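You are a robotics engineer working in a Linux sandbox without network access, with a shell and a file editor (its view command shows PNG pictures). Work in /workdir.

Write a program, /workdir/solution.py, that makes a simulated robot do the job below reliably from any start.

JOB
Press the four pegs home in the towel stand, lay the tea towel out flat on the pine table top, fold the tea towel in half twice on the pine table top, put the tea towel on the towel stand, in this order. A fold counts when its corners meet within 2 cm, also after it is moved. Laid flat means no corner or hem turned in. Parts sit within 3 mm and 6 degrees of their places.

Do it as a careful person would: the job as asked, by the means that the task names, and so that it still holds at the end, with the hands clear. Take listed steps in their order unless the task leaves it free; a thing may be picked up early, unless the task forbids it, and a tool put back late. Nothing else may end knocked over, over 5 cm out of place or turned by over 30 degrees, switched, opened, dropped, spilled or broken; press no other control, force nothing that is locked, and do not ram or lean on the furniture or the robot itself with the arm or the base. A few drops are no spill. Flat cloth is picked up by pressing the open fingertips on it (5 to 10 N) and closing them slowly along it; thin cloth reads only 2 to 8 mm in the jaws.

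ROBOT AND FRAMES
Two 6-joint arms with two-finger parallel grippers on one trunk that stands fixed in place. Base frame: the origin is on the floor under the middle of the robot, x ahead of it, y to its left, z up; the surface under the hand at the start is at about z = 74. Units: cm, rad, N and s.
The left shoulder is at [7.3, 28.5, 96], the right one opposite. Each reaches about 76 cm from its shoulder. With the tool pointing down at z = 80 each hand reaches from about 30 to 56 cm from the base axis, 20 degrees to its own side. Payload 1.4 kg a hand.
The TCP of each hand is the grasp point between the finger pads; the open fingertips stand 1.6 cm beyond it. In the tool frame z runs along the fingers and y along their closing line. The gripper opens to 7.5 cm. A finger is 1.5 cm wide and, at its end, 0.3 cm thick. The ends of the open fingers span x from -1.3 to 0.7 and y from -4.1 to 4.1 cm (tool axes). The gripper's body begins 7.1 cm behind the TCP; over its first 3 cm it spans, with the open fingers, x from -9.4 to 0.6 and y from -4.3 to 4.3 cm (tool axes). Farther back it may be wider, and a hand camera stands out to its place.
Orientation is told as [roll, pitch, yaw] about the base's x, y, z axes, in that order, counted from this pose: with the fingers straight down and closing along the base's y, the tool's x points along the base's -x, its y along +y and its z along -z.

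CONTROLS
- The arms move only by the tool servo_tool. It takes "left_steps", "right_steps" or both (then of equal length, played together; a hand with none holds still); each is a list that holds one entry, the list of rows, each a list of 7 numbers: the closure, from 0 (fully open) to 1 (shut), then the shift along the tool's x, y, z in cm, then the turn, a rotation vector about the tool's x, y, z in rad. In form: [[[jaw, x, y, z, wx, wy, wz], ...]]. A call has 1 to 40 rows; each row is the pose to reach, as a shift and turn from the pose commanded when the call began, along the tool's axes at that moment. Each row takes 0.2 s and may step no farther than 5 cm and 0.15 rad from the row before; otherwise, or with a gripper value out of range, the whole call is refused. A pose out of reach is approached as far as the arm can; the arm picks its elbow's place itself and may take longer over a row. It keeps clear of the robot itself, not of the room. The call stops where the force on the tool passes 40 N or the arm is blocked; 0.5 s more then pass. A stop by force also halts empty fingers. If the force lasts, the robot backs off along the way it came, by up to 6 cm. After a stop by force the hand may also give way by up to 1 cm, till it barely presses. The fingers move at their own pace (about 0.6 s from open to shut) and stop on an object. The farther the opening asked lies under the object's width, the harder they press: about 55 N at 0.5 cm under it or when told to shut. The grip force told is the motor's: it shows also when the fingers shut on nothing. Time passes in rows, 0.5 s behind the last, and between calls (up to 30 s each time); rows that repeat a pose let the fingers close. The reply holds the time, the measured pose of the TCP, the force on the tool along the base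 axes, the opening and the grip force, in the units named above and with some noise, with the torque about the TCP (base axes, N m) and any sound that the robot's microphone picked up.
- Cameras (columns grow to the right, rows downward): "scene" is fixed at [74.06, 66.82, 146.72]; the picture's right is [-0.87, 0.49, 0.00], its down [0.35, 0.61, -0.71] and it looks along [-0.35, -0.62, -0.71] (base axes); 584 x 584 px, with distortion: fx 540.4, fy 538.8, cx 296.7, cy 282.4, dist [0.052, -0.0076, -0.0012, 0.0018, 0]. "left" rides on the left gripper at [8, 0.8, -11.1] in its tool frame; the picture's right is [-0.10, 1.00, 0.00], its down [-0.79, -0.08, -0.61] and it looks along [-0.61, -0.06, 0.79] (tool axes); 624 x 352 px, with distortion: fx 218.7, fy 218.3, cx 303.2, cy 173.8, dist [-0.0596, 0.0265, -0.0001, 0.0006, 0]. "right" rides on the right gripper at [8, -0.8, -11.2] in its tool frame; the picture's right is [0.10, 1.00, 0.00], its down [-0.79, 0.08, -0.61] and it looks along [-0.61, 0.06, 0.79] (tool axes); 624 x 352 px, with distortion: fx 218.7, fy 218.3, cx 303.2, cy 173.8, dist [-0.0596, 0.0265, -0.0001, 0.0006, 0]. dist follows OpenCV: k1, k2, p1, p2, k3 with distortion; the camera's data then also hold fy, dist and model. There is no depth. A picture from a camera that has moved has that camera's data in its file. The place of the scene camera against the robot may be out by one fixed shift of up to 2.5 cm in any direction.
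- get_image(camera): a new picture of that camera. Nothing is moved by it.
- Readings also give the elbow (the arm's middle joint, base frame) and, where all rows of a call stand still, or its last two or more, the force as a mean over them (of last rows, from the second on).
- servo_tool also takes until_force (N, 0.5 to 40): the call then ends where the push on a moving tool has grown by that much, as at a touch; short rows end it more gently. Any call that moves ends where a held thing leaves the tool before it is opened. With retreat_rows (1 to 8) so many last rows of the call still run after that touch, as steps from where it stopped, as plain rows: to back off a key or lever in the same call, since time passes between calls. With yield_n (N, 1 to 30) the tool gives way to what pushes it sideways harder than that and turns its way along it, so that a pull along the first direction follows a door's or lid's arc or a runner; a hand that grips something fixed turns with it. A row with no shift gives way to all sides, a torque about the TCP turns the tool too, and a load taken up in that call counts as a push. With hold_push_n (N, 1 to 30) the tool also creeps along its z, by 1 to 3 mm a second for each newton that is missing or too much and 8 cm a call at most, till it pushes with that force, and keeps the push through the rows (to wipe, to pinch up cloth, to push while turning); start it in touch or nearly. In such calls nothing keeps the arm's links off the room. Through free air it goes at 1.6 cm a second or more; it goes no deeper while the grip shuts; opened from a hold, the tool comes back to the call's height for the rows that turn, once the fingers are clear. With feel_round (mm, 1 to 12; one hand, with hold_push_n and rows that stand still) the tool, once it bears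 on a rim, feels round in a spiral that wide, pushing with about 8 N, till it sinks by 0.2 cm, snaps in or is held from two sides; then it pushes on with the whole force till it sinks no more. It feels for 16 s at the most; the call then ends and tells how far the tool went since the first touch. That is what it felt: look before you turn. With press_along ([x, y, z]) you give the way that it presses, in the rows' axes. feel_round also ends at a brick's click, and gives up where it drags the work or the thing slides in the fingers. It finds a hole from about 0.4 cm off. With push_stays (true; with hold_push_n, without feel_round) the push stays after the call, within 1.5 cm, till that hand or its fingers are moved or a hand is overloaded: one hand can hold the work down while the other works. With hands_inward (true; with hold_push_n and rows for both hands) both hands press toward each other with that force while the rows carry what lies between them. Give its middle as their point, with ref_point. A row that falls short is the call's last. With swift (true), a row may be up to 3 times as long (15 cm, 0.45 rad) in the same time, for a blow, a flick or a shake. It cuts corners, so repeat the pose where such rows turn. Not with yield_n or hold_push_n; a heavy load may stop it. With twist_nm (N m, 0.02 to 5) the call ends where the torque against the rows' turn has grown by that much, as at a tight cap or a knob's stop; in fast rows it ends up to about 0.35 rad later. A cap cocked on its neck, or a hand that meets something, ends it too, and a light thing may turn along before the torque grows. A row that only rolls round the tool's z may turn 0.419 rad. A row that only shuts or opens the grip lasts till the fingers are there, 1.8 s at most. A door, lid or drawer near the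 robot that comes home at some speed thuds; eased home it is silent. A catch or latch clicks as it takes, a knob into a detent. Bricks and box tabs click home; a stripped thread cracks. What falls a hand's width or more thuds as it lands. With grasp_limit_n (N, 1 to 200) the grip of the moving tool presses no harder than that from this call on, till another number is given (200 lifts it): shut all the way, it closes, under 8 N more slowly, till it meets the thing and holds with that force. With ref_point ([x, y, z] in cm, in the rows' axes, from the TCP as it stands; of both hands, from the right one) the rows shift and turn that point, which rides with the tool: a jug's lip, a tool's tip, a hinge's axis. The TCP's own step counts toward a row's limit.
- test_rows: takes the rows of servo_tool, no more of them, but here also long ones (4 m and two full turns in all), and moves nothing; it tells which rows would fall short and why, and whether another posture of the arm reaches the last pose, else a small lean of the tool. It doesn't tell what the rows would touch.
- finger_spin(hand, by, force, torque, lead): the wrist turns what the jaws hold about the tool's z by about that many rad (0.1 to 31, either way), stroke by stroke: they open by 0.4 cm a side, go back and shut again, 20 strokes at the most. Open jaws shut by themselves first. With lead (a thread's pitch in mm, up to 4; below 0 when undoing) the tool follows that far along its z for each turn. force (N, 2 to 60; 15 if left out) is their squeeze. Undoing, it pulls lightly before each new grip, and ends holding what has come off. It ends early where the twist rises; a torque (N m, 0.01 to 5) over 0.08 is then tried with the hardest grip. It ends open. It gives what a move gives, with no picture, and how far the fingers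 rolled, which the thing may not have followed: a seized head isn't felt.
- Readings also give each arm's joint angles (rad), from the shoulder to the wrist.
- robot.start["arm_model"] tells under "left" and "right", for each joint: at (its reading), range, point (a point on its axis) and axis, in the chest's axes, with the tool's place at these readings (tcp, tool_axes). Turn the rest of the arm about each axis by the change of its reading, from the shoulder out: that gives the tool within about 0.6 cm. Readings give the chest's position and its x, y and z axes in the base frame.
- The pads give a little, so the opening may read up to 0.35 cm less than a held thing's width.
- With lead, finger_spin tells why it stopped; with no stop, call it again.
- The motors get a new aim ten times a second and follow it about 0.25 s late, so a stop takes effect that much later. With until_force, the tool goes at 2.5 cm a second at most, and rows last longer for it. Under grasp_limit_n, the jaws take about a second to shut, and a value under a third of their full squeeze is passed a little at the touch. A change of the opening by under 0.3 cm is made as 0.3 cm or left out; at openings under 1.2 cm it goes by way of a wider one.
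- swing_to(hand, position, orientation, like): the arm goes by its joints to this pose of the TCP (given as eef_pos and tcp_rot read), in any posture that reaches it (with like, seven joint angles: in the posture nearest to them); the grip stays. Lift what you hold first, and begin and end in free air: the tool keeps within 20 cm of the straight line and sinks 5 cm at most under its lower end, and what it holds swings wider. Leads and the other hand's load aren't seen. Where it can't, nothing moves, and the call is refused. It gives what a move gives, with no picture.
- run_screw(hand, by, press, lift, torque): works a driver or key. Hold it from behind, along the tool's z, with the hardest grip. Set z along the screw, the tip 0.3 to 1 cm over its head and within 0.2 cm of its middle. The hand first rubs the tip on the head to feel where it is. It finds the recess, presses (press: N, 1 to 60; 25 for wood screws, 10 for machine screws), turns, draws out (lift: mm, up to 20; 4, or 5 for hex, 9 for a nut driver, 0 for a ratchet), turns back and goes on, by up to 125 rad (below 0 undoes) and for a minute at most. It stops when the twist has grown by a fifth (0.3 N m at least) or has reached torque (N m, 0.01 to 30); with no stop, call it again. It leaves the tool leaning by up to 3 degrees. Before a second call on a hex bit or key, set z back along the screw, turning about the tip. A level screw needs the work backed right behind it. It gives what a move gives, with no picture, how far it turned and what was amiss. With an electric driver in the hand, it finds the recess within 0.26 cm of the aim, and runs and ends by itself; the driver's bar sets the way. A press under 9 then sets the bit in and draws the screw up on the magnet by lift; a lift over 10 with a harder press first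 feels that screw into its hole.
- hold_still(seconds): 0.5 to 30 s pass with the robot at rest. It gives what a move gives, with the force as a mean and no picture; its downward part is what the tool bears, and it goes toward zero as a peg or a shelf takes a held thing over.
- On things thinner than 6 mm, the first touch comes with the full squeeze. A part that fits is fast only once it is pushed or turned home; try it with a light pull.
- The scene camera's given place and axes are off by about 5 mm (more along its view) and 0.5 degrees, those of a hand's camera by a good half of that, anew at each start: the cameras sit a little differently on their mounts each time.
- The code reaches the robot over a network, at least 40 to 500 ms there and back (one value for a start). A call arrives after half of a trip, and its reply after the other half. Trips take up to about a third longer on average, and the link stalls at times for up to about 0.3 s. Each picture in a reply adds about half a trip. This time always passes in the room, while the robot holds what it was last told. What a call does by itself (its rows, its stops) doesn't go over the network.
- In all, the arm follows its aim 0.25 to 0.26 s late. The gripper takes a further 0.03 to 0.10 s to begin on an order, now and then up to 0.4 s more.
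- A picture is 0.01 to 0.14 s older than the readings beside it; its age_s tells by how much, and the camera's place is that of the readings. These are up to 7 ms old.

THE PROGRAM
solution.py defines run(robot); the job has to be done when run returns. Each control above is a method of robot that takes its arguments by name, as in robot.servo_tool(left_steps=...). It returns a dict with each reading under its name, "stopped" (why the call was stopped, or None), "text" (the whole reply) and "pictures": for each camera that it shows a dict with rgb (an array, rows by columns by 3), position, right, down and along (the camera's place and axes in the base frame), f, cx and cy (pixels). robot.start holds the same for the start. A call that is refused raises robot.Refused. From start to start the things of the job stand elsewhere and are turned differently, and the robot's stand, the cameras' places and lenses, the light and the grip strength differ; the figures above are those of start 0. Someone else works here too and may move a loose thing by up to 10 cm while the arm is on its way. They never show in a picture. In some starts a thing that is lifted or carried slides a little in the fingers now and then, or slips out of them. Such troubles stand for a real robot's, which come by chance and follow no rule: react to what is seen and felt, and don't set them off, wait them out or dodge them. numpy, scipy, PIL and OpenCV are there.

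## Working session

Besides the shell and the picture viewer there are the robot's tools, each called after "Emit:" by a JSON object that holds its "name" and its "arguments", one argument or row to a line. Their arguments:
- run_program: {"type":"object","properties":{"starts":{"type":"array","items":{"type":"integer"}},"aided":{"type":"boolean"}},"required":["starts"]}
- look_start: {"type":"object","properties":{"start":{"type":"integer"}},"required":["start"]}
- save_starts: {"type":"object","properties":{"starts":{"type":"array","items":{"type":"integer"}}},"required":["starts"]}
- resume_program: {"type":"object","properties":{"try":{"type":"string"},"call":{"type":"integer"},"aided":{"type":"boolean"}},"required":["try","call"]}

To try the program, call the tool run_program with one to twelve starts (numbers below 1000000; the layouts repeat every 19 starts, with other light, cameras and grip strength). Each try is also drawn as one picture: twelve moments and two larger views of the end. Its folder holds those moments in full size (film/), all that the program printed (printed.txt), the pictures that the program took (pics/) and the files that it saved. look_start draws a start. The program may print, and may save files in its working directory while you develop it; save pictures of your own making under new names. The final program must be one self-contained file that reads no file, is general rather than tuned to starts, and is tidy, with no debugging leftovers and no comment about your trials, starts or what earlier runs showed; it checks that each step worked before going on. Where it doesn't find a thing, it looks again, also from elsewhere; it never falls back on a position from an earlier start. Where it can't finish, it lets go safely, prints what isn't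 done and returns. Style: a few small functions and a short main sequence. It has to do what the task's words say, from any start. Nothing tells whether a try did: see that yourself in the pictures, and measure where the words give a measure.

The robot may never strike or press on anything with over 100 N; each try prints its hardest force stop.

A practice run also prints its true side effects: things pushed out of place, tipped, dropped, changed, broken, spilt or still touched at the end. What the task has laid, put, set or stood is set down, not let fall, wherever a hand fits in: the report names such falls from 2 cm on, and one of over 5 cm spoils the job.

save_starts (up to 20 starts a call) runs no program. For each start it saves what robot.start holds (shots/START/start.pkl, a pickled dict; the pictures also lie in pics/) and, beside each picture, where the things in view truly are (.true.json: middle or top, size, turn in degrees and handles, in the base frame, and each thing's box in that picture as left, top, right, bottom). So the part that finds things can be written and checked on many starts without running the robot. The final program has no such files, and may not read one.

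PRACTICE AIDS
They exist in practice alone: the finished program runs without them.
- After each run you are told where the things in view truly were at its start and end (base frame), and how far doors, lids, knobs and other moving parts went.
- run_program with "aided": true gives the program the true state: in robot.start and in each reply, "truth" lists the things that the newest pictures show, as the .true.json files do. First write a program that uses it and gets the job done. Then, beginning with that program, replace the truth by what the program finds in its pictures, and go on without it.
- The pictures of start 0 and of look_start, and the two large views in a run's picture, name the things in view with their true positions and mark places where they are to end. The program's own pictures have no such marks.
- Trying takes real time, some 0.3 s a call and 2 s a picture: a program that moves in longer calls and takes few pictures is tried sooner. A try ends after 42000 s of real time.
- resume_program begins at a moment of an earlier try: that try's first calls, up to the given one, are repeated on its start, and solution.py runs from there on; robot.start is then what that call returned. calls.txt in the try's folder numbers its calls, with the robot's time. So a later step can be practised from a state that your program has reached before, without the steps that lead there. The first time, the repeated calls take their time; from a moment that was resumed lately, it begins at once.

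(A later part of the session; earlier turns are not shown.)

```bash
cd /workdir; cat dev/vlib.py; cat dev/klib.py
```

```text
def corridor(margin=2.0, over=3.4):
    S, Y = truth('towel stand')[0], truth('peg tray')[0]; y = (S['yaw'] + 45) % 90 - 45; ty = (Y['yaw'] + 45) % 90 - 45
    C = at(S['centre'], 74) + 19.8 * way(y + np.array([-135, -45])); F = at(Y['centre'], 74) + 4.5 * way(ty) + 11 * way(ty + 90)
    gap = lambda t: ((C - F) @ way(t)).min(); th = max(range(62, 77), key=lambda t: min(gap(t), 26) - 0.05 * t)
    margin = np.clip(gap(th) - 23.5, margin, 4); d = F @ way(th) + margin; x = 30 - over
    return at((x, (d - x * way(th)[0]) / way(th)[1]), 74), th
def fold_one(cell, D, t1, fl=(26, 30), f=2.7, slope=1.0):
    L, R = cell.left, cell.right; M0 = D + 17 * way(t1 - 90)
    cell.scene(); c = corners(); u, v, th = towel_frame(c); li = ri = 2.6
    n = grab(cell, {L: lambda k: pinch_pose(L, corners()[0], th - 45, th - 135, li + 0.3 * k), R: lambda k: pinch_pose(R, corners()[1], th + 45, th - 45, ri + 0.3 * k)})
    c = state(cell, 'gripped'); rec(kind='grip2', n_try=n, w=[L.width(), R.width()], rel=rel(c[:2], [tipof(L), tipof(R)], th))
    half = 17 - 0.707 * li + 0.2
    def pair(o, t, d, h, f=0, k=0):
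        o = at(o, 74)
        return {L: reach(L, o + d * way(t) + half * way(t + 90) + h * UP, lean(th - 0.9 * (t - th), 0.8 * f) @ lean(t - 45, fl[0] * k) @ hand(t - 90 - 45 * k)), R: reach(R, o + d * way(t) - half * way(t + 90) + h * UP, lean(t, f) @ lean(t + 45, fl[1] * k) @ hand(t - 90 + 45 * k))}
    o0 = (c[0] + c[1]) / 2
    go(pair(o0, th, 4, 20, 20), pair((o0 + M0) / 2, (th + t1) / 2, -2, 42, 45), pair(M0, t1, -5, 42, 40), step=2.5, rest=3)
    c = state(cell, 'hang'); hang = rel(c[[3, 2]], at(M0, 74) - 5 * way(t1), t1)
    go(*[pair(M0, t1, *p) for p in [(-5, 40.3, 40), (5, 36.5, 40), (12.5, 30.5, 40), (19, 24, 40), (23.5, 18, 35), (13.5, 13, 20, 0.3)]], step=2)
    c = state(cell, 'back', L, R); t2 = heading(c[3] - c[2]) - 90; M = (c[2] + c[3]) / 2; e = 0.707 * f; c0 = c; tk = tucks()
    go(pair(M, t2, e + 6, 0.5 + 6 * slope, 10, 0.8), pair(M, t2, e + 2.5, 0.5 + 2.5 * slope, 0, 1), step=1.5)
    c = state(cell, 'near', L, R); t2 = heading(c[3] - c[2]) - 90; M = (c[2] + c[3]) / 2; c1 = c
    go(pair(M, t2, e, 1.4, 0, 1), step=1); tips = np.array([tipof(L), tipof(R)])
    slip_out([L, R]); c = state(cell, 'folded', L, R)
    rec(kind='fold', hang=hang, D=rel(c[3], D, t1), t=t2 - t1, tuck=tk, drag=rel(c[[3, 2]], c0[[3, 2]], t2)[:, 0], rel=rel(c[:2], tips, t2), miss=rel(c[:2], c[[3, 2]], t2))
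def slip_out(arms, jaw=0.72, back=3.0):
    move({a: [a.goal()] for a in arms}, jaw)
    def path(a):
        p, T = a.goal(); y = T[:, 1] * np.sign(-T[2, 1]); out = unit(at(y, 0)); tip = p + FINGER * T[:, 2]; U = between((p, T), (p, hand(heading(-T[:, 0]))), 0.5 * (tip[0] < 33))[1]
        return [reach(a, tip + back * out + 0.6 * UP, U, 1.5), reach(a, tip + back * out + 8 * UP, hand(heading(-T[:, 0])))]
    move({a: path(a) for a in arms}, step=1.5)
def experiment(robot):
    cell = resumed(robot, 0); cell.scene(); D, th = corridor(); log(D, th); fold_one(cell, D, th); cell.park(cell.left, cell.right); state(cell, 'parked')
def posed(arm, tip, T): return tip - FINGER * T[:, 2], T
def clear(arm, *poses):
    keep = arm.command; rows = arm.rows(poses, []); arm.command = keep
    t = arm.robot.test_rows(**{arm.side + '_steps': rows})['text']; return 'would fall short' not in t
def face_grip(arm, V, w, side, inset=2.7, opening=6.5, z=0.2):
    tip = at(V, 74 + z) + inset * way(w); out = tip - 1.0 * way(w)
    arm.move(reach(arm, at(out, 85), lean(w, 15) @ hand(w + side)), jaw=1 - opening / 7.5)
    for l in range(40, 10, -3):
        T = lean(w, l) @ hand(w + side)
        if clear(arm, posed(arm, out + 6 * UP, T), posed(arm, out - 0.3 * UP, T)): break
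    arm.move(posed(arm, out + 6 * UP, T), posed(arm, out + 0.3 * UP, T), step=2); arm.move(posed(arm, tip, T), step=1)
    miss = tipof(arm) - tip; arm.move(posed(arm, tip - 0.8 * miss, T)); arm.look(); log('face lean', l, 'miss', miss, tipof(arm) - tip)
    p = arm.goal(); play({arm: [p] * 6}, {arm: list(np.linspace(arm.jaw, 1, 6)[1:])})
    arm.move(posed(arm, tip + 2.5 * UP, T), step=1); arm.look(); c = corners()
    log('faced', arm.width(), (c - tipof(arm)) @ T); return T
def fold_two(cell, V, f=2.3):
    L, R = cell.left, cell.right; cell.scene(); c = corners(); t = heading(c[2] - c[3]); K = vertex(c[3] + 19.6 * way(t + 90))
    w = min(t + 45, 22); TR = face_grip(R, at((c[0] + 2 * c[3]) / 3, 74), w, 90); held = rel(corners()[[0, 3]], tipof(R), t); rec(kind='pair', w=R.width(), rel=held)
    R.move(posed(R, at(tipof(R), 75.2), TR))
    for k in range(3):
        L.move(reach(L, at(K, 86), lean(t - 90, 10) @ hand(t + 55)))
        scoop2({L: dict(vtx=K, w=t - 35, facing=t + 55, inset=3.2 + 0.3 * k, gap=1.0)})
        if L.width() > 0.06: break
    state(cell, 'gripped', L); gap = rel(tipof(L), tipof(R), t); log('gap', gap); e = 0.707 * f
    def pair(o, d, h, k=0, t=t):
        G = at(o, 74 + h) + d * way(t) + e * way(t + 90)
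        return {R: reach(R, G, between((G, lean(t + 90, 15) @ hand(t + 110)), (G, TR), k)[1], 1.5), L: reach(L, G + gap[0] * way(t) + (gap[1] + 0.3) * way(t + 90), lean(t - 90 + 45 * k, 18 + 7 * k) @ hand(t + 70 - 15 * k))}
    go(pair(c[3], 4, 10, 0.5), pair(V, 2, 24), pair(V, -1, 35), step=2, rest=3); c = state(cell, 'hang', L, R); hang = rel(c[1:3], V, t)
    go(pair(V, -2, 33.5), pair(V, 3, 31), pair(V, 9, 26.5), pair(V, 15, 20.5), pair(V, 20, 15), pair(V, 12, 11, 0.3), step=2)
    c = state(cell, 'back', L, R); S = c[1:3].mean(0); land = rel(c[1:3], V, t)
    go(pair(S, e + 6, 6.7, 0.7), pair(S, e + 2.5, 3.4, 1), step=1.5); c = state(cell, 'near', L, R); S = c[1:3].mean(0)
    go(pair(S, e, 1.6, 1), step=1); tip = tipof(R)
    let_go([L]); slip_out([R]); c = state(cell, 'folded2', L, R)
    rec(kind='fold2', hang=hang, land=land, rel=rel(c[[0, 3]], tip, t), miss=rel(c, S, t), worst=spread(c))
    cell.park(L, R); state(cell, 'parked'); log(outline()); return t
def carry(cell, t):
    L = cell.left; c = c0 = corners(); w = min(t + 45, 15); face_grip(L, c.mean(0), w, -90); tip = tipof(L); c = corners(); rec(kind='stack', w=L.width(), rel=rel(c, tip, w))
    T = truth('towel stand')[0]; yaw = (T['yaw'] + 45) % 90 - 45; C = at(T['centre'], BOARD)
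    def one(d, h, f, o=C, a=yaw): return {L: reach(L, o + d * way(a) + h * UP, lean(a, f) @ hand(a - 90))}
    go(one(6, 10, 20, tip, w), one(12, 28, 20, tip, w), one(14, 33, 30), one(15, 27, 30), step=2.5, rest=4); state(cell, 'over')
    go(one(14, 25, 30), one(8, 22.5, 25), one(1, 16, 20), one(-5, 9, 20), one(-9, 3.5, 30), one(-10.8, 1.6, 35), step=2); state(cell, 'there', L)
    slip_out([L]); L.look(); cell.park(L); c = state(cell, 'stand')
    rec(kind='stand', before=rel(c0, c0.mean(0), w), miss=rel(c, c.mean(0), yaw), worst=spread(c), centre=np.array(truth('tea towel')[0]['centre']) - C); log(outline())
def experiment(robot):
    cell = resumed(robot, 0); cell.scene(); D, th = corridor(); t = fold_two(cell, D); carry(cell, t)


# ---- fold experiments
def tipof(a): p, T = a.pose(); return p + FINGER * T[:, 2]
def sure(stations, *a, **k):
    for _ in range(3):
        try: return move(stations, *a, **k)
        except Trouble as e:
            if 'left the tool' not in str(e): raise
def reach(arm, tip, turn, margin=1.0, towards=None):
    out = heading(tip - arm.root) if towards is None else towards
    for t in sorted(range(-30, 80, 2), key=abs):
        T = lean(out, t) @ turn
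        if arm.reaches(tip - FINGER * T[:, 2], T, margin): return tip - FINGER * T[:, 2], T
    log('no reach', arm.side, tip); return tip - FINGER * turn[:, 2], turn
def pinch_pose(arm, edge, inward, facing, inset=2.8, gap=1.0, bias=3):
    """edge: point on the hem; inward: closing heading"""
    tip = at(edge, 74) + (inset - gap) / 2 * way(inward); arm.opening = inset + gap
    for t in sorted(range(-20, 46, 2), key=abs):
        T = lean(inward, bias) @ lean(facing, t) @ hand(facing); p = tip - FINGER * T[:, 2] - 0.3 * T[:, 0] * 0
        if arm.reaches(p + 3 * UP, T, 1.0) and arm.reaches(p, T, 1.0): log('pinch pose', arm.side, tip, 'tilt', t); return p, T
    log('no pinch reach', arm.side, tip, facing); return p, T
def do_pinch(poses, force=8, looks=False, lift=3):
    arms = list(poses); robot = arms[0].robot
    for a in arms: a.jaw = 1 - a.opening / 7.5
    move({a: [(p + 5 * UP, T), (p + 2.5 * UP, T)] for a, (p, T) in poses.items()})
    move({a: [(p + 0.5 * UP, T), a.pressing(p - 0.3 * UP, T, force)] for a, (p, T) in poses.items()}, step=1.5)
    if looks:
        for a in arms: a.look()
    land = [(a.pose()[0] - poses[a][0]).round(1) for a in arms]
    r = robot.servo_tool(**{a.side + '_steps': [[[j, 0, 0, 0, 0, 0, 0] for j in [*np.linspace(a.jaw, 1, 5)[1:], 1]]] for a in arms})
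    for a in arms: a.state, a.jaw = r, 1.0
    w = [a.width() for a in arms]
    sure({a: [(p + lift * UP, T)] for a, (p, T) in poses.items()}, step=2)
    log('pinched', w, [a.width() for a in arms], 'land', *land)
def state(cell, name, *hands):
    cell.scene(); n = DBG['n']; T = truth('tea towel')
    for arm in hands: arm.look(); T = T or truth('tea towel')
    c = np.array(T[0]['own_corners'])
    log(name, f'v{n}', (c - [0, 0, 74]).round(1), 'open', T[0]['lies_open'], 'top', round(T[0]['top_z'] - 74, 1), 'AD BC AB CD', np.array([norm(c[i] - c[j]) for i, j in ((0, 3), (1, 2), (0, 1), (2, 3))]).round(1), 'tips', *[(tipof(a) - [0, 0, 74]).round(1) for a in (cell.left, cell.right)], [cell.left.width(), cell.right.width()])
    return c
def towel_frame(c):
    u = unit(at(c[2] + c[3] - c[0] - c[1], 0)); return u, np.cross(UP, u), heading(u)
import json
OUT = open('data.jsonl', 'w')
def rec(**k):
    print(json.dumps({a: (np.round(b, 2).tolist() if isinstance(b, (np.ndarray, float)) else b) for a, b in k.items()} | dict(n=DBG['n'])), file=OUT, flush=True)
def go(*ps, **k): sure({a: [p[a] for p in ps] for a in ps[0]}, **k)
def grab(cell, specs, tries=3):
    """specs: arm -> function(attempt) giving a pinch pose"""
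    todo = list(specs)
    for attempt in range(tries):
        do_pinch({a: specs[a](attempt) for a in todo}); todo = [a for a in specs if a.width() < 0.06]
        if not todo: return attempt
        cell.scene()
    raise Trouble('no grip')
def let_go(arms, jaw=0.6, up=8):
    move({a: [a.goal()] for a in arms}, jaw)
    move({a: [(a.goal()[0] + up * UP, a.goal()[1])] for a in arms}, step=2)
def rel(c, tips, th): return (np.array(c) - tips) @ np.array([way(th), way(th + 90), UP]).T
def reach(arm, tip, turn, margin=2.5, towards=None):
    out = heading(tip - arm.root) if towards is None else towards
    for m in (margin, 1.0):
        for t in sorted(range(-30, 70, 2), key=abs):
            T = lean(out, t) @ turn
            if arm.reaches(tip - FINGER * T[:, 2], T, m): return tip - FINGER * T[:, 2], T
    log('no reach', arm.side, tip); return tip - FINGER * turn[:, 2], turn
def pinch_pose(arm, edge, inward, facing, inset=2.8, gap=0.8, bias=3, least=0):
    tip = at(edge, 74) + (inset - gap) / 2 * way(inward); arm.opening = inset + gap
    for m in (2.0, 1.0):
        for t in sorted(range(-20, 40, 2), key=lambda t: abs(t - least)):
            T = lean(inward, bias) @ lean(facing, t) @ hand(facing); p = tip - FINGER * T[:, 2]
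            if arm.reaches(p + 3 * UP, T, m) and arm.reaches(p, T, m): log('pinch pose', arm.side, tip, 'tilt', t, m); return p, T
    log('no pinch reach', arm.side, tip, facing); return p, T
def lay_flat(cell, fl=45, rl=15):
    L, R = cell.left, cell.right
    move({L: [ppose(L, np.array([40, -8, 88.]), -70)], R: [ppose(R, np.array([46, -38, 90.]), -45)]}, 0.5)
    c = state(cell, 'gathered'); u, v, t0 = towel_frame(c); ri = 2.7
    n = grab(cell, {L: lambda k: pinch_pose(L, corners()[0] - (1.6 + 0.3 * k) * v, t0 + 10, t0 - 80, 2.6, 1.0), R: lambda k: pinch_pose(R, corners()[1], 45, -45, ri + 0.3 * k)})
    c = state(cell, 'gripped'); rec(kind='grip', n_try=n, w=[L.width(), R.width()], rel=rel(c[:2], [tipof(L), tipof(R)], 0))
    th = 12; o = np.array([46.0, -21, 74]); u, v = way(th), way(th + 90); half = 15.6
    def both(d, h, f=None):
        f = min(np.interp(d, [-10, 28], [58, 88]), np.interp(h, [20, 33, 41], [55, 80, 90])) if f is None else f
        return {L: creach(L, o + d * u + half * v + h * UP, th, 12 + 23 * min(h / 20, 1), f), R: creach(R, o + d * u - half * v + h * UP, th, 0, f)}
    go(both(3, 20, 20), both(0, 44), both(-8, 44), step=2.5, rest=8)
    rows = [both(*p) for p in [(4, 44), (17, 43), (28, 41), (28, 41), (28, 33), (26, 24), (23, 22)]]
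    play({a: [r[a] for r in rows] for a in (L, R)}, swift=True)
    cell.scene(); far = (corners()[[3, 2]] - o) @ u
    def down(d, h, k):
        return {L: creach(L, o + d * u + half * v + h * UP, th, 12, fl), R: reach(R, o + d * u - half * v + h * UP, lean(th + 45, rl + (35 - rl) * k) @ hand(th - 45))}
    go(both(14, 19, 45), down(7, 12, 0.7), down(2.5, 6, 0.2), down(0, 1.5, 0), step=3); tips = np.array([tipof(L), tipof(R)])
    let_go([L, R]); c = state(cell, 'flat', L, R); T = truth('tea towel')[0]
    rec(kind='flat', fl=fl, rl=rl, far=far, open=T['lies_open'], top=T['top_z'] - 74, length=norm(c[[3, 2]] - c[:2]), wide=norm(c[0] - c[1]), cz=c[:2, 2] - 74, rel=rel(c[:2], tips, th))
def fold_one(cell, fl=15, f=2.8):
    L, R = cell.left, cell.right
    cell.scene(); c = corners(); u, v, th = towel_frame(c); li = ri = 2.6
    n = grab(cell, {L: lambda k: pinch_pose(L, corners()[0], th - 45, th - 135, li + 0.3 * k), R: lambda k: pinch_pose(R, corners()[1], th + 45, th - 45, ri + 0.3 * k)})
    c = state(cell, 'gripped'); rec(kind='grip2', n_try=n, w=[L.width(), R.width()], rel=rel(c[:2], [tipof(L), tipof(R)], th))
    half = 17 - 0.707 * li + 0.2
    def pair(o, t, d, h, f=0, k=0):
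        o = at(o, 74)
        return {L: reach(L, o + d * way(t) + half * way(t + 90) + h * UP, lean(t, f) @ lean(t - 45, fl * k) @ hand(t - 90 - 45 * k)), R: reach(R, o + d * way(t) - half * way(t + 90) + h * UP, lean(t, f) @ lean(t + 45, fl * k) @ hand(t - 90 + 45 * k))}
    o0, N, t1 = (c[0] + c[1]) / 2, np.array([45.5, -20.]), 28
    go(pair(o0, th, 4, 20, 20), pair(N, t1, 0, 42, 55), step=2.5, rest=5)
    go(pair(N, t1, -2, 40, 55), pair(N, t1, 2, 37, 55), pair(N, t1, 8, 33, 55), pair(N, t1, 16, 25, 50), pair(N, t1, 23, 18, 45), pair(N, t1, 18, 14, 35), pair(N, t1, 13, 9, 20, 0.3), step=2)
    c = state(cell, 'back'); t2 = heading(c[3] - c[2]) - 90; M = (c[2] + c[3]) / 2; e = 0.707 * f
    go(pair(M, t2, e + 5, 4.5, 10, 0.8), pair(M, t2, e + 2, 2, 0, 1), pair(M, t2, e, 1.6, 0, 1), step=1.5); tips = np.array([tipof(L), tipof(R)])
    let_go([L, R]); c = state(cell, 'folded', L, R)
    rec(kind='fold', fl=fl, rel=rel(c[:2], tips, t2), miss=rel(c[:2], c[[3, 2]], t2))
def fold_two(cell, t2=-3, Q=(45, -16), fl=15, f=3.4, lf=-35):
    L, R = cell.left, cell.right
    cell.scene(); c = corners(); v = unit(at(c[3] - c[2], 0)); th = heading(v) - 90; u = way(th); ri = 3.4
    end = c[3] + 19.6 * u
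    move({L: [(at(L.goal()[0], 88), L.goal()[1]), reach(L, at(end, 88), hand(lf))], R: [(at(R.goal()[0], 90), R.goal()[1]), reach(R, np.array([40, -24, 90.]), hand(th + 45))]})
    def pairpoint():
        c = corners(); w = way(th - 45); p = (c[0] + c[3]) / 2; return p + w * (min(c[0] @ w, c[3] @ w) - p @ w), abs((c[0] - c[3]) @ w)
    n = grab(cell, {L: lambda k: pinch_pose(L, end - 1.3 * v, lf - 90, lf, 3.0, 1.2), R: lambda k: pinch_pose(R, pairpoint()[0], th - 45, th + 45, 2.8 + pairpoint()[1] + 0.3 * k, least=10)})
    c = state(cell, 'gripped', L, R); rec(kind='grip3', n_try=n, w=[L.width(), R.width()], rel=rel(c[[0, 3]], tipof(R), th - 90))
    span = (tipof(L) - tipof(R)) @ u + 0.5; t0 = th - 90; e = 0.707 * f
    def pair(o, t, d, h, f=0, k=0):
        o = at(o, 74) + e * way(t + 90)
        return {L: reach(L, o + d * way(t) + span * way(t + 90) + h * UP, lean(t, f) @ hand(lf + 0.5 * (t - t0))), R: reach(R, o + d * way(t) + h * UP, lean(t, f) @ lean(t + 45, fl * k) @ hand(t + 135 - 25 * (1 - k)))}
    go(pair(c[3], t0, 8, 18, 15, 0.5), pair(c[3], t0, 10, 30, 30), pair(Q, t2, 0, 36, 45), step=2.5, rest=5)
    state(cell, 'hang')
    go(pair(Q, t2, -2, 34, 45), pair(Q, t2, 2, 31, 45), pair(Q, t2, 8, 27, 45), pair(Q, t2, 14, 21, 45), pair(Q, t2, 20, 15, 40), step=2)
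    state(cell, 'half')
    go(pair(Q, t2, 16, 12, 30), pair(Q, t2, 12, 8.5, 20, 0.3), step=2)
    c = state(cell, 'back', L, R); M = (c[1] + c[2]) / 2
    go(pair(M, t2, e + 5, 5, 10, 0.8), pair(M, t2, e + 2, 2.5, 0, 1), pair(M, t2, e, 2.0, 0, 1), step=1.5); tip = tipof(R)
    let_go([L, R]); c = state(cell, 'folded2', L, R)
    rec(kind='fold2', rel=rel(c[[0, 3]], tip, t2), miss=rel(c, c.mean(0), t2), worst=norm(c[:, None] - c).max())
    cell.park(R)
def transport(cell, t2=-3, inset=4.5):
    L = cell.left; cell.scene(); c = corners(); w = way(t2 + 45); p = c.mean(0); p = p + w * ((c @ w).min() - p @ w)
    L.move((at(L.goal()[0], 88), L.goal()[1]), reach(L, at(p, 86), hand(t2 - 45)))
    n = grab(cell, {L: lambda k: pinch_pose(L, p, t2 + 45, t2 - 45, inset + 0.3 * k)})
    c = state(cell, 'gripped', L); rec(kind='grip4', n_try=n, w=L.width(), rel=rel(c, tipof(L), t2 + 45))
    S = truth('towel stand')[0]; yaw = (S['yaw'] + 45) % 90 - 45; S = at(S['centre'], BOARD); dl = yaw + 25
    def one(o, t, d, h, f): return {L: reach(L, o + d * way(t) + h * UP, lean(t, f) @ hand(t - 90))}
    go(one(at(p, 74), t2 + 48, 9, 14, 20), one(at(p, 74), t2 + 48, 12, 32, 40), step=2.5)
    state(cell, 'hang')
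    go(one(S, dl, 12, 30, 45), one(S, dl, 14, 25, 45), step=2.5, rest=4)
    state(cell, 'over')
    go(one(S, dl, 11, 21, 45), one(S, dl, 5, 17, 35), one(S, dl, -3, 9, 25), one(S, dl, -8.5, 2, 15), step=2)
    let_go([L], 0.65); cell.park(L); c = state(cell, 'stand')
    rec(kind='stand', miss=rel(c, c.mean(0), dl), worst=norm(c[:, None] - c).max(), centre=np.array(truth('tea towel')[0]['centre']) - S)
def carry_two(cell, o, th, t2=-3, Q=(45, -16), fl=15, f=3.4, lf=-35):
    L, R = cell.left, cell.right; u = way(th)
    span = (tipof(L) - tipof(R)) @ u + 0.5; t0 = th - 90; e = 0.707 * f; log('span', span)
    def pair(o, t, d, h, f=0, k=0):
        o = at(o, 74) + e * way(t + 90)
        return {L: reach(L, o + d * way(t) + span * way(t + 90) + h * UP, lean(t, f) @ lean(t - 90, 18) @ hand(lf + 0.5 * (t - t0))), R: reach(R, o + d * way(t) + h * UP, lean(t, f) @ lean(t + 90, 5) @ lean(t + 45, fl * k) @ hand(t + 108 + 20 * k))}
    go(pair(o, t0, 8, 18, 15, 0.5), pair(o, t0, 10, 30, 30), pair(Q, t2, 0, 36, 45), step=2.5, rest=5)
    state(cell, 'hang')
    go(pair(Q, t2, -2, 34, 45), pair(Q, t2, 2, 31, 45), pair(Q, t2, 8, 27, 45), pair(Q, t2, 14, 21, 45), pair(Q, t2, 20, 15, 40), step=2)
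    state(cell, 'half')
    go(pair(Q, t2, 16, 12, 30), pair(Q, t2, 12, 8.5, 20, 0.3), step=2)
    c = state(cell, 'back', L, R); M = (c[1] + c[2]) / 2
    go(pair(M, t2, e + 5, 5, 10, 0.8), pair(M, t2, e + 2, 2.5, 0, 1), pair(M, t2, e, 2.0, 0, 1), step=1.5); tip = tipof(R)
    let_go([L, R]); c = state(cell, 'folded2', L, R)
    rec(kind='fold2', rel=rel(c[[0, 3]], tip, t2), miss=rel(c, c.mean(0), t2), worst=norm(c[:, None] - c).max())
    cell.park(R)
```

```bash
cd /workdir; cat src/p1_base.py src/p5_arm.py dev/clib.py
```

```text
"""Pegs into the towel stand, tea towel laid flat, folded twice and put on the stand."""
import contextlib
import copy
import itertools
import re
from functools import partial

import cv2
import numpy as np
from scipy.optimize import least_squares
from scipy.spatial.transform import Rotation

TABLE = 74.0
BOARD = TABLE + 1.7
BOARD_HALF, HOLE_HALF, HOLE_RADIUS = 14.0, 12.25, 0.92
PEG_LENGTH, PEG_RADIUS = 6.0, 0.9
UP = np.array([0.0, 0.0, 1.0])
DOWN = np.diag([-1.0, 1.0, -1.0])
RANDOM = np.random.default_rng(0)


class Trouble(Exception):
    """A step could not be done."""


# ---------------------------------------------------------------- geometry

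def rot(vector):
    return Rotation.from_rotvec(np.array(vector, float)).as_matrix()


def rotvec(matrix):
    return Rotation.from_matrix(matrix).as_rotvec()


def norm(vector):
    return np.linalg.norm(vector, axis=-1)


def unit(vector):
    return vector / (norm(vector)[..., None] + 1e-9)


def at(point, z):
    return np.array([point[0], point[1], z], float)


def way(degrees):
    """The level direction with this heading."""
    angle = np.radians(degrees)
    return np.stack([np.cos(angle), np.sin(angle), 0 * angle], -1)


def heading(vector):
    return np.degrees(np.arctan2(vector[1], vector[0]))


def motion(pivot, vector):
    """The turn by a rotation vector about pivot, as a 4 x 4 matrix."""
    matrix = np.eye(4)
    matrix[:3, :3] = rot(vector)
    matrix[:3, 3] = pivot - matrix[:3, :3] @ pivot
    return matrix


def moved(matrix, point, axes):
    return matrix[:3, :3] @ point + matrix[:3, 3], matrix[:3, :3] @ axes


def lean(towards, degrees):
    """The turn that swings downward fingers towards a heading."""
    return rot(way(towards - 90.0) * np.radians(degrees))


def hand(facing):
    """Fingers straight down, the hand's camera looking towards this heading."""
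    return rot(UP * np.radians(facing)) @ DOWN


# ---------------------------------------------------------------- the arms

FINGER = 1.6
STIFFNESS = 1900.0, 7800.0, 7800.0


class Arm:
    """One arm. A pose is a pair of the TCP's place and the tool's axes, corrected for the wrist's measured twist."""

    def __init__(self, robot, side):
        self.robot, self.side, self.state = robot, side, robot.start
        self.root = at(robot.start["arm_model"][side]["point"][0], robot.start["chest position"][2])
        self.twist, self.jaw = np.zeros(3), float(self.width() < 7)
        self.command, self.sounds = self.reading(), ""

    def width(self):
        return self.state[self.side + "_gripper_width"]

    def reading(self):
        turn = Rotation.from_euler("xyz", self.state[self.side + "_tcp_rot"]).as_matrix() @ DOWN
        return np.array(self.state[self.side + "_eef_pos"], float), turn

    def joints(self, point, turn):
        """For a pose: the places of shoulder, wrist and hub, and the axes of the two joints between the last two."""
        hub = point - 16.55 * turn[:, 2] - 4.4 * turn[:, 0]
        out = unit(at(hub - self.root, 0))
        across = np.cross(UP, out)
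        down = unit(turn[:, 2] - across * (turn[:, 2] @ across))
        return self.root + 2 * out, hub - 7.4 * down, hub, across, np.cross(across, down)

    def reaches(self, point, turn, margin=1.5):
        point, turn = self.as_read(point, turn)
        shoulder, wrist, hub, across, back = self.joints(point, turn)
        span, out = min(norm(wrist - shoulder), 51.5), np.cross(across, UP)
        forearm = np.arctan2((wrist - shoulder)[2], (wrist - shoulder) @ out) - np.arccos((span - 62 / span) / 50.4)
        pitch = np.arctan2((hub - wrist) @ out, (wrist - hub)[2])
        return span < 51.45 - margin and forearm - pitch < 0.17 and back @ turn[:, 0] > np.cos(2.0)

    def error(self, point, turn, twist):
        """What takes a pose as read to the true one if the wrist's joints are off by twist.

        The readings are right in place, though not in angle, for fingers that point straight down ahead."""
        def bend(point, turn):
            _, wrist, hub, across, back = self.joints(point, turn)
            return motion(wrist, twist[1] * across) @ motion(hub, twist[0] * back + twist[2] * turn[:, 2])

        ahead, error = self.root + [35, 0, -15], bend(point, turn)
        error[:3, 3] += ahead - moved(bend(ahead, DOWN), ahead, DOWN)[0]
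        return error

    def as_true(self, point, turn):
        return moved(self.error(point, turn, self.twist), point, turn)

    def as_read(self, point, turn):
        pose = point, turn
        for _ in range(2):
            pose = moved(np.linalg.inv(self.error(*pose, self.twist)), point, turn)
        return pose

    def pose(self):
        return self.as_true(*self.reading())

    def goal(self):
        return self.as_true(*self.command)

    def outward(self, point, tilt):
        """The pose at point whose fingers lean away from the shoulder by tilt."""
        facing = heading(np.asarray(point) - self.root)
        return np.array(point, float), lean(facing, tilt) @ hand(facing)

    def least_tilt(self, point, least=5):
        return next((t for t in range(least, 60, 2) if self.reaches(*self.outward(point, t))), 60)

    def pressing(self, point, turn, force):
        """The pose to command so that the soft joints press straight down with force at this pose."""
        shoulder, wrist = self.joints(point, turn)[:2]
        pose = point, turn
        for pivot, stiffness in zip((wrist, self.state[self.side + "_elbow"], shoulder), STIFFNESS):
            pose = moved(motion(pivot, np.cross(point - pivot, -force * UP) / stiffness), *pose)
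        return pose

    def rows(self, poses, jaws):
        (origin, axes), rows = self.command, []
        for k, pose in enumerate(poses):
            point, turn = self.command = self.as_read(*pose)
            self.jaw = jaws[k] if k < len(jaws) else self.jaw
            rows.append([self.jaw, *(axes.T @ (point - origin)), *rotvec(axes.T @ turn)])
        return [rows]

    def move(self, *poses, **options):
        move({self: poses}, **options)

    def grip(self, jaw):
        self.move(self.goal(), jaw=jaw)

    def shift(self, vector, **options):
        point, turn = self.goal()
        self.move((point + vector, turn), **options)

    def anchor(self):
        """In free air: makes the commanded pose known again."""
        point, turn = self.command = self.reading()
        angles = Rotation.from_matrix(turn @ DOWN).as_euler("xyz")
        self.state = self.robot.swing_to(hand=self.side, position=list(point), orientation=list(angles),
                                         like=self.state[self.side + "_joint angles"])

    def look(self):
        view = View(self.robot.get_image(camera=self.side)["pictures"][self.side])
        point, turn = self.reading()
        parts = [itertools.product((-9, -0.2), (-5.3, 5.3), (-7, -10))]
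        for side in (-1, 1):
            inner = side * self.width() / 2
            parts.append([*itertools.product((-1.3, 0.8), (inner, inner + side * 0.4), [1.8]),
                          *itertools.product((-4, 0.8), (inner, inner + side * 2.6), [-6]),
                          *itertools.product((-9, 0.5), (inner - side * 2, inner + side * 2.6), [-7.5])])
        for part in parts:
            view.hide(point + np.array(list(part)) @ turn.T)
        return view.corrected(self.error(point, turn, self.twist))


def play(paths, jaws=None, **options):
    """Runs one row for each pose of each arm's path, with the jaws listed for it. Gives the rows left, and why."""
    count = max(map(len, paths.values()))
    for first in range(0, count, 40):
        steps = {arm.side + "_steps": arm.rows(path[first:first + 40], (jaws or {}).get(arm, [])[first:])
                 for arm, path in paths.items()}
        reply = next(iter(paths)).robot.servo_tool(**steps, **options)
        for arm in paths:
            arm.state = reply
            arm.sounds += reply.get("heard") or ""
        why = reply["stopped"] or next((f"{key}: {reply[key]}" for key in reply if "out of reach" in key), None)
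        if why:
            for arm in paths:
                arm.command = arm.reading()
            row = re.search(r"row (\d+)", why)
            return max(count - first - int(row[1] if row else 1), 1), why
    return 0, None


def between(first, last, share):
    return first[0] + share * (last[0] - first[0]), first[1] @ rot(share * rotvec(first[1].T @ last[1]))


def move(stations, jaw=None, step=4.0, rest=1, patience=3):
    """Takes the arms together through their lists of poses, in straight lines; goes on after a harmless stop."""
    paths = {arm: [arm.goal()] for arm in stations}
    for poses in zip(*stations.values()):
        legs = [(path[-1], pose) for path, pose in zip(paths.values(), poses)]
        count = 1 + int(max(max(norm(b[0] - a[0]) / step, norm(rotvec(a[1].T @ b[1])) / 0.13) for a, b in legs))
        for path, leg in zip(paths.values(), legs):
            path += [between(*leg, (i + 1) / count) for i in range(count)]
    left, why = play({arm: path[1:] + path[-1:] * rest for arm, path in paths.items()},
                     None if jaw is None else {arm: [jaw] for arm in paths})
    if why and max(norm(arm.goal()[0] - path[-1][0]) for arm, path in paths.items()) + 2 * ("reach" not in why) > 1:
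        patience -= 1 if "reach" in why or "left the tool" in why else 2
        if patience < 0:
            raise Trouble(why)
        move({arm: path[-max(left - rest, 1):] for arm, path in paths.items()}, None, step + 0.1, rest, patience)


# ---- cloth experiments
CAL = {0: ([47.95, 27.23, -3.31], [[0.04, -0.32, 0.12], [-1.0, -2.45, 2.97], [0.42, -0.54, -2.44]], [0.77, 0.48, -0.97]),
       10: ([51.86, 29.41, 15.08], [[0.03, 0.24, -0.2], [0.26, 3.63, 0.51], [1.71, 1.23, -2.2]], [-0.34, 0.19, -0.4]),
       11: ([51.69, 37.25, -10.38], [[0.09, -0.06, -0.09], [-1.71, -2.7, -1.34], [-0.53, 5.72, -1.86]], [1.24, -1.28, -0.17]),
       12: ([51.42, 35.05, 18.93], [[-0.22, -0.02, 0.34], [0.33, -3.1, 0.7], [0.34, 2.33, -1.18]], [-0.01, -0.02, -0.34]),
       2: ([50.01, 41.83, 8.02], [[0.16, -0.0, -0.01], [-2.04, -1.5, 0.56], [2.08, -1.09, -5.65]], [0.74, -0.22, -0.2]),
       8: ([50.16, 30.68, 17.93], [[0.08, 0.16, 0.46], [-1.02, 2.84, 1.76], [1.26, -1.53, -2.0]], [-0.6, 0.74, -0.46]),
       9: ([50.64, 35.45, -5.15], [[-0.12, 0.17, -0.27], [0.53, 2.58, -1.02], [0.99, 2.95, -0.11]], [-0.13, -0.29, -0.1])}
def resumed(robot, start=None):
    robot.start = dict(robot.start, **{'chest position': [0, 0, 96.0], 'arm_model': {h: {'point': [[6.0, y, -4.09]]} for h, y in (('left', 30.), ('right', -30.))}})
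    cell = Cell(robot); pic = robot.get_image(camera='scene')['pictures']['scene']; eye = np.array(pic['position'])
    if start is None:
        c = truth('towel stand')[0]['centre']; start = min(CAL, key=lambda s: norm(np.array(CAL[s][0][:2]) - c[:2]))
    stand, tw, shift = CAL[start]; tw = np.radians(tw)
    cell.stand, cell.scene_error = np.array(stand), (motion(eye, tw[0]), np.array(shift)); cell.left.twist, cell.right.twist = tw[1:]
    for arm in (cell.left, cell.right):
        arm.jaw = float(arm.width() < 0.8) or 1 - arm.width() / 7.5
        arm.command = arm.reading()
    return cell
def corners():
    return np.array(truth('tea towel')[0]['own_corners'])
def report(cell, name, *hands):
    cell.scene(); T = truth('tea towel'); n = DBG['n']
    for arm in hands: arm.look()
    if not T: T = truth('tea towel')
    tips = [(a.pose()[0] + FINGER * a.pose()[1][:, 2]).round(1).tolist() + [a.width()] for a in (cell.left, cell.right)]
    log(name, f'v{n}', *([np.array(T[0]['own_corners']), 'open', T[0]['lies_open'], 'top', T[0]['top_z'], {k: v for k, v in T[0].items() if k not in ('name', 'centre', 'corners', 'top_z', 'own_corners', 'lies_open', 'box')} or ''] if T else []), 'tips', tips)
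def cpose(arm, tip, along, side, forward=0):
    facing = along - 90
    turn = lean(along, forward) @ lean(facing, side) @ hand(facing)
    return tip - FINGER * turn[:, 2], turn
def creach(arm, tip, along, side=15, forward=0, margin=1.0):
    for f in range(int(forward), 95, 2):
        p = cpose(arm, tip, along, side, f)
        if arm.reaches(*p, margin): return p
    log('no reach', arm.side, tip); return cpose(arm, tip, along, side, forward)
def ppose(arm, tip, facing, least=5, bias=0):
    for t in range(least, 48, 2):
        turn = lean(facing + 90, bias) @ lean(facing, t) @ hand(facing); p = tip - FINGER * turn[:, 2], turn
        if arm.reaches(p[0] + 3 * UP, turn, 1.0): return p
    log('no pinch reach', arm.side, tip, facing); return p
def pinch(poses, jaw=0.55, force=7, looks=False, lift=3):
    move({a: [(p + 3 * UP, R)] for a, (p, R) in poses.items()}, jaw)
    move({a: [(p + 0.5 * UP, R), a.pressing(p - 0.3 * UP, R, force)] for a, (p, R) in poses.items()}, step=1.5)
    for a in poses:
        if looks: a.look()
    log('pressed', *[(a.pose()[0] - poses[a][0]).round(1) for a in poses], 'roll', *[np.degrees(a.pose()[1][2, 1]).round(1) for a in poses])
    steps = {a.side + '_steps': [[[j, 0, 0, 0, 0, 0, 0] for j in ((2 * jaw + 1) / 3, (jaw + 2) / 3, 1, 1)]] for a in poses}
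    r = next(iter(poses)).robot.servo_tool(**steps)
    for a in poses: a.state, a.jaw = r, 1.0
    w = [a.width() for a in poses]
    for _ in range(3):
        try: move({a: [(p + lift * UP, R)] for a, (p, R) in poses.items()}, step=2); break
        except Trouble: pass
    log('pinched', w, [a.width() for a in poses])
```

```bash
cd /workdir; cut -c1-330 runs/058_start0/log.txt | grep -v "^c[0-9]* " | tail -40; python3 dev/stack.py "058_start0 7,10,13,16 300 full" ; cat dev/stack.py dev/sh.py
```

```text
 329.7 c10 p3 face lean 37 miss [-0.39, -0.02, 0.11] [-0.1, -0.04, 0.04]
 338.9 c13 p4 faced 0.27 [[0.83, 0.09, -2.15], [20.65, -15.63, 14.58], [21.72, -15.02, 14.49], [0.31, 0.21, -2.36]]
 349.4 c19 p4 scoop [0.0] tilt [0] land [-0.5, 0.0, 0.0]
 367.3 c24 p4 scoop [0.14] tilt [0] land [-0.7, 0.0, 0.0]
 367.3 c26 p6 gripped v5 [[29.1, -10.2, 3.1], [57.1, -16.8, 0.4], [57.1, -18.1, 0.1], [28.8, -9.8, 3.2]] open 0.48 top 4.4 AD BC AB CD [0.5, 1.3, 28.9, 29.7] tips [35.5, 6.7, 3.0] [30.0, -8.8, 1.5] [0.14, 0.27]
 367.3 c26 p6 gap [-0.01, 16.42, 1.46]
 373.1 c30 p9 hang v7 [[25.8, -8.0, 36.7], [28.9, -4.0, 4.6], [27.5, -6.1, 4.1], [25.7, -7.6, 37.2]] open 0.08 top 37.2 AD BC AB CD [0.6, 2.6, 32.5, 33.2] tips [31.7, 8.8, 34.8] [26.3, -6.7, 35.1] [0.14, 0.27]
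 379.4 c34 p12 back v10 [[38.0, -12.2, 12.8], [36.3, -5.8, 0.1], [32.3, -7.0, 0.1], [37.7, -11.8, 13.1]] open 0.23 top 13.1 AD BC AB CD [0.6, 4.2, 14.3, 14.9] tips [44.0, 4.3, 11.0] [38.4, -10.9, 10.9] [0.14, 0.27]
 383.1 c38 p15 near v13 [[37.8, -7.5, 5.2], [36.3, -5.8, 0.1], [32.4, -7.2, 0.9], [37.4, -7.1, 5.4]] open 0.23 top 5.4 AD BC AB CD [0.6, 4.2, 5.6, 6.7] tips [44.2, 9.3, 3.3] [38.6, -6.0, 3.7] [0.14, 0.27]
 393.0 c46 p18 folded2 v16 [[33.4, -7.5, 1.6], [36.2, -5.8, 0.1], [32.2, -7.6, 0.1], [33.3, -7.1, 1.3]] open 0.24 top 3.7 AD BC AB CD [0.5, 4.4, 3.6, 1.7] tips [41.9, 10.0, 9.5] [33.4, -6.6, 9.7] [3.04, 2.07]
 397.7 c48 p19 parked v19 [[33.4, -7.5, 1.6], [36.2, -5.8, 0.1], [32.2, -7.6, 0.1], [33.3, -7.1, 1.3]] open 0.24 top 3.7 AD BC AB CD [0.5, 4.4, 3.6, 1.7] tips [29.4, 25.2, 23.4] [29.1, -25.4, 23.4] [3.04, 2.07]
 397.7 c48 p19 [[43.1, -14.0, 74.5], [54.0, 2.3, 74.8], [39.3, 9.7, 74.8], [32.2, -7.6, 74.1]]
 405.8 c54 p20 face lean 40 miss [0.25, -0.74, 2.78] [0.85, -0.79, 2.72]
 411.6 c57 p21 faced 0.39 [[-0.63, -0.17, -2.62], [1.34, -1.25, 2.22], [0.3, -4.48, -0.49], [0.53, -0.41, -0.08]]
 419.2 c59 p22 over v22 [[60.5, 24.6, 31.6], [60.3, 20.3, 1.8], [55.4, 27.6, 7.2], [61.9, 25.5, 29.2]] open 0.15 top 31.6 AD BC AB CD [2.9, 10.3, 30.1, 23.0] tips [62.5, 25.7, 29.0] [29.1, -25.4, 23.4] [0.39, 2.07]
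 425.0 c62 p24 there v23 [[35.5, 26.7, 6.2], [59.7, 20.1, 1.8], [50.0, 21.9, 1.8], [36.8, 27.7, 3.8]] open 0.39 top 6.2 AD BC AB CD [2.9, 9.9, 25.5, 14.6] tips [37.4, 27.5, 3.5] [29.1, -25.4, 23.4] [0.39, 2.07]
 433.3 c67 p26 stand v26 [[34.3, 26.9, 3.7], [59.8, 20.1, 1.8], [50.0, 21.9, 1.8], [35.2, 27.8, 1.8]] open 0.4 top 5.1 AD BC AB CD [2.3, 10.0, 26.5, 15.9] tips [29.3, 25.2, 23.3] [29.1, -25.4, 23.4] [2.09, 2.07]
 433.3 c67 p26 [[60.6, 17.9, 76.4], [65.8, 27.6, 76.1], [39.3, 38.7, 77.4], [34.3, 26.9, 77.7]]
import cv2,numpy as np,sys,subprocess,shlex
ims=[]
for a in sys.argv[1:]:
    a=shlex.split(a); s='sh'
    if a[0] in ('top','near','zoom'): s=a.pop(0)
    if subprocess.run(['python3',f'/workdir/dev/{s}.py']+a,stderr=subprocess.DEVNULL).returncode==0: ims.append(cv2.imread('/workdir/view/a.png'))
ims=ims or [np.zeros((20,20,3),np.uint8)]
W=max(i.shape[1] for i in ims); cv2.imwrite('/workdir/view/a.png',np.vstack([np.pad(i,((0,0),(0,W-i.shape[1]),(0,0))) for i in ims]))
# sh.py RUN n,n,a-b [size] [fit|hand|full|table] [cols]
exec(open('/workdir/dev/dv.py').read())
r=sys.argv[1]; ns=[]
for p in sys.argv[2].split(','): a=list(map(int,p.split('-'))); ns+=range(a[0],a[-1]+1)
size=int(sys.argv[3]) if len(sys.argv)>3 else 200; mode=sys.argv[4] if len(sys.argv)>4 else 'fit'
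try: F=pickle.load(open(rundir(r)+'/fits.pk','rb'))
except Exception: F=[]
T=[]
for n in [n for n in ns if glob.glob(f"{rundir(r)}/v{n:03d}_*")]:
    v=saved(r,n); f=[x for x in F if x[0]==n]; lab=v.name[:5]+' '+' '.join('%.2f'%x[2] for x in f[-2:]); uv=[x[1] for x in f[-4:]]
    if mode in ('hand','table','tip','full') and v.truth: uv=uv+[v.project(np.array(t['own_corners'])) for t in v.truth if t['name']=='tea towel']
    if mode=='tip' and 'scene' not in v.name:
        p,Rr=v.pose; uv=uv+[v.project(p+np.array([[x,y*v.width/2,1.6] for x in (-1.3,0.7) for y in (-1,1)])@Rr.T)]
    if 'scene' in v.name:
        P=v.project(np.array([[x,y,z] for x in (32,82) for y in ((-44,8) if mode!='full' else (-44,55)) for z in (74,84)],float)); P=np.clip(P,0,584); box=(*((P.min(0)+P.max(0))/2),(P.max(0)-P.min(0)).max()/2)
    else: box=(303,176,312) if mode=='full' else (303,150,150) if mode=='table' else (310,120,45) if mode=='tip' else (310,130,80)
    T.append(tile2(v,uv[-1:] if mode=='fit' else uv,lab,size,None if mode=='fit' and f else box))
show(T,int(sys.argv[5]) if len(sys.argv)>5 else min(len(T),1200//size))
```

```bash
cd /workdir; python3 dev/stack.py "058_start0 5,7,10,16 300 table" "058_start0 8,9,11,12 300 full"
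```

```text
(no output)
```

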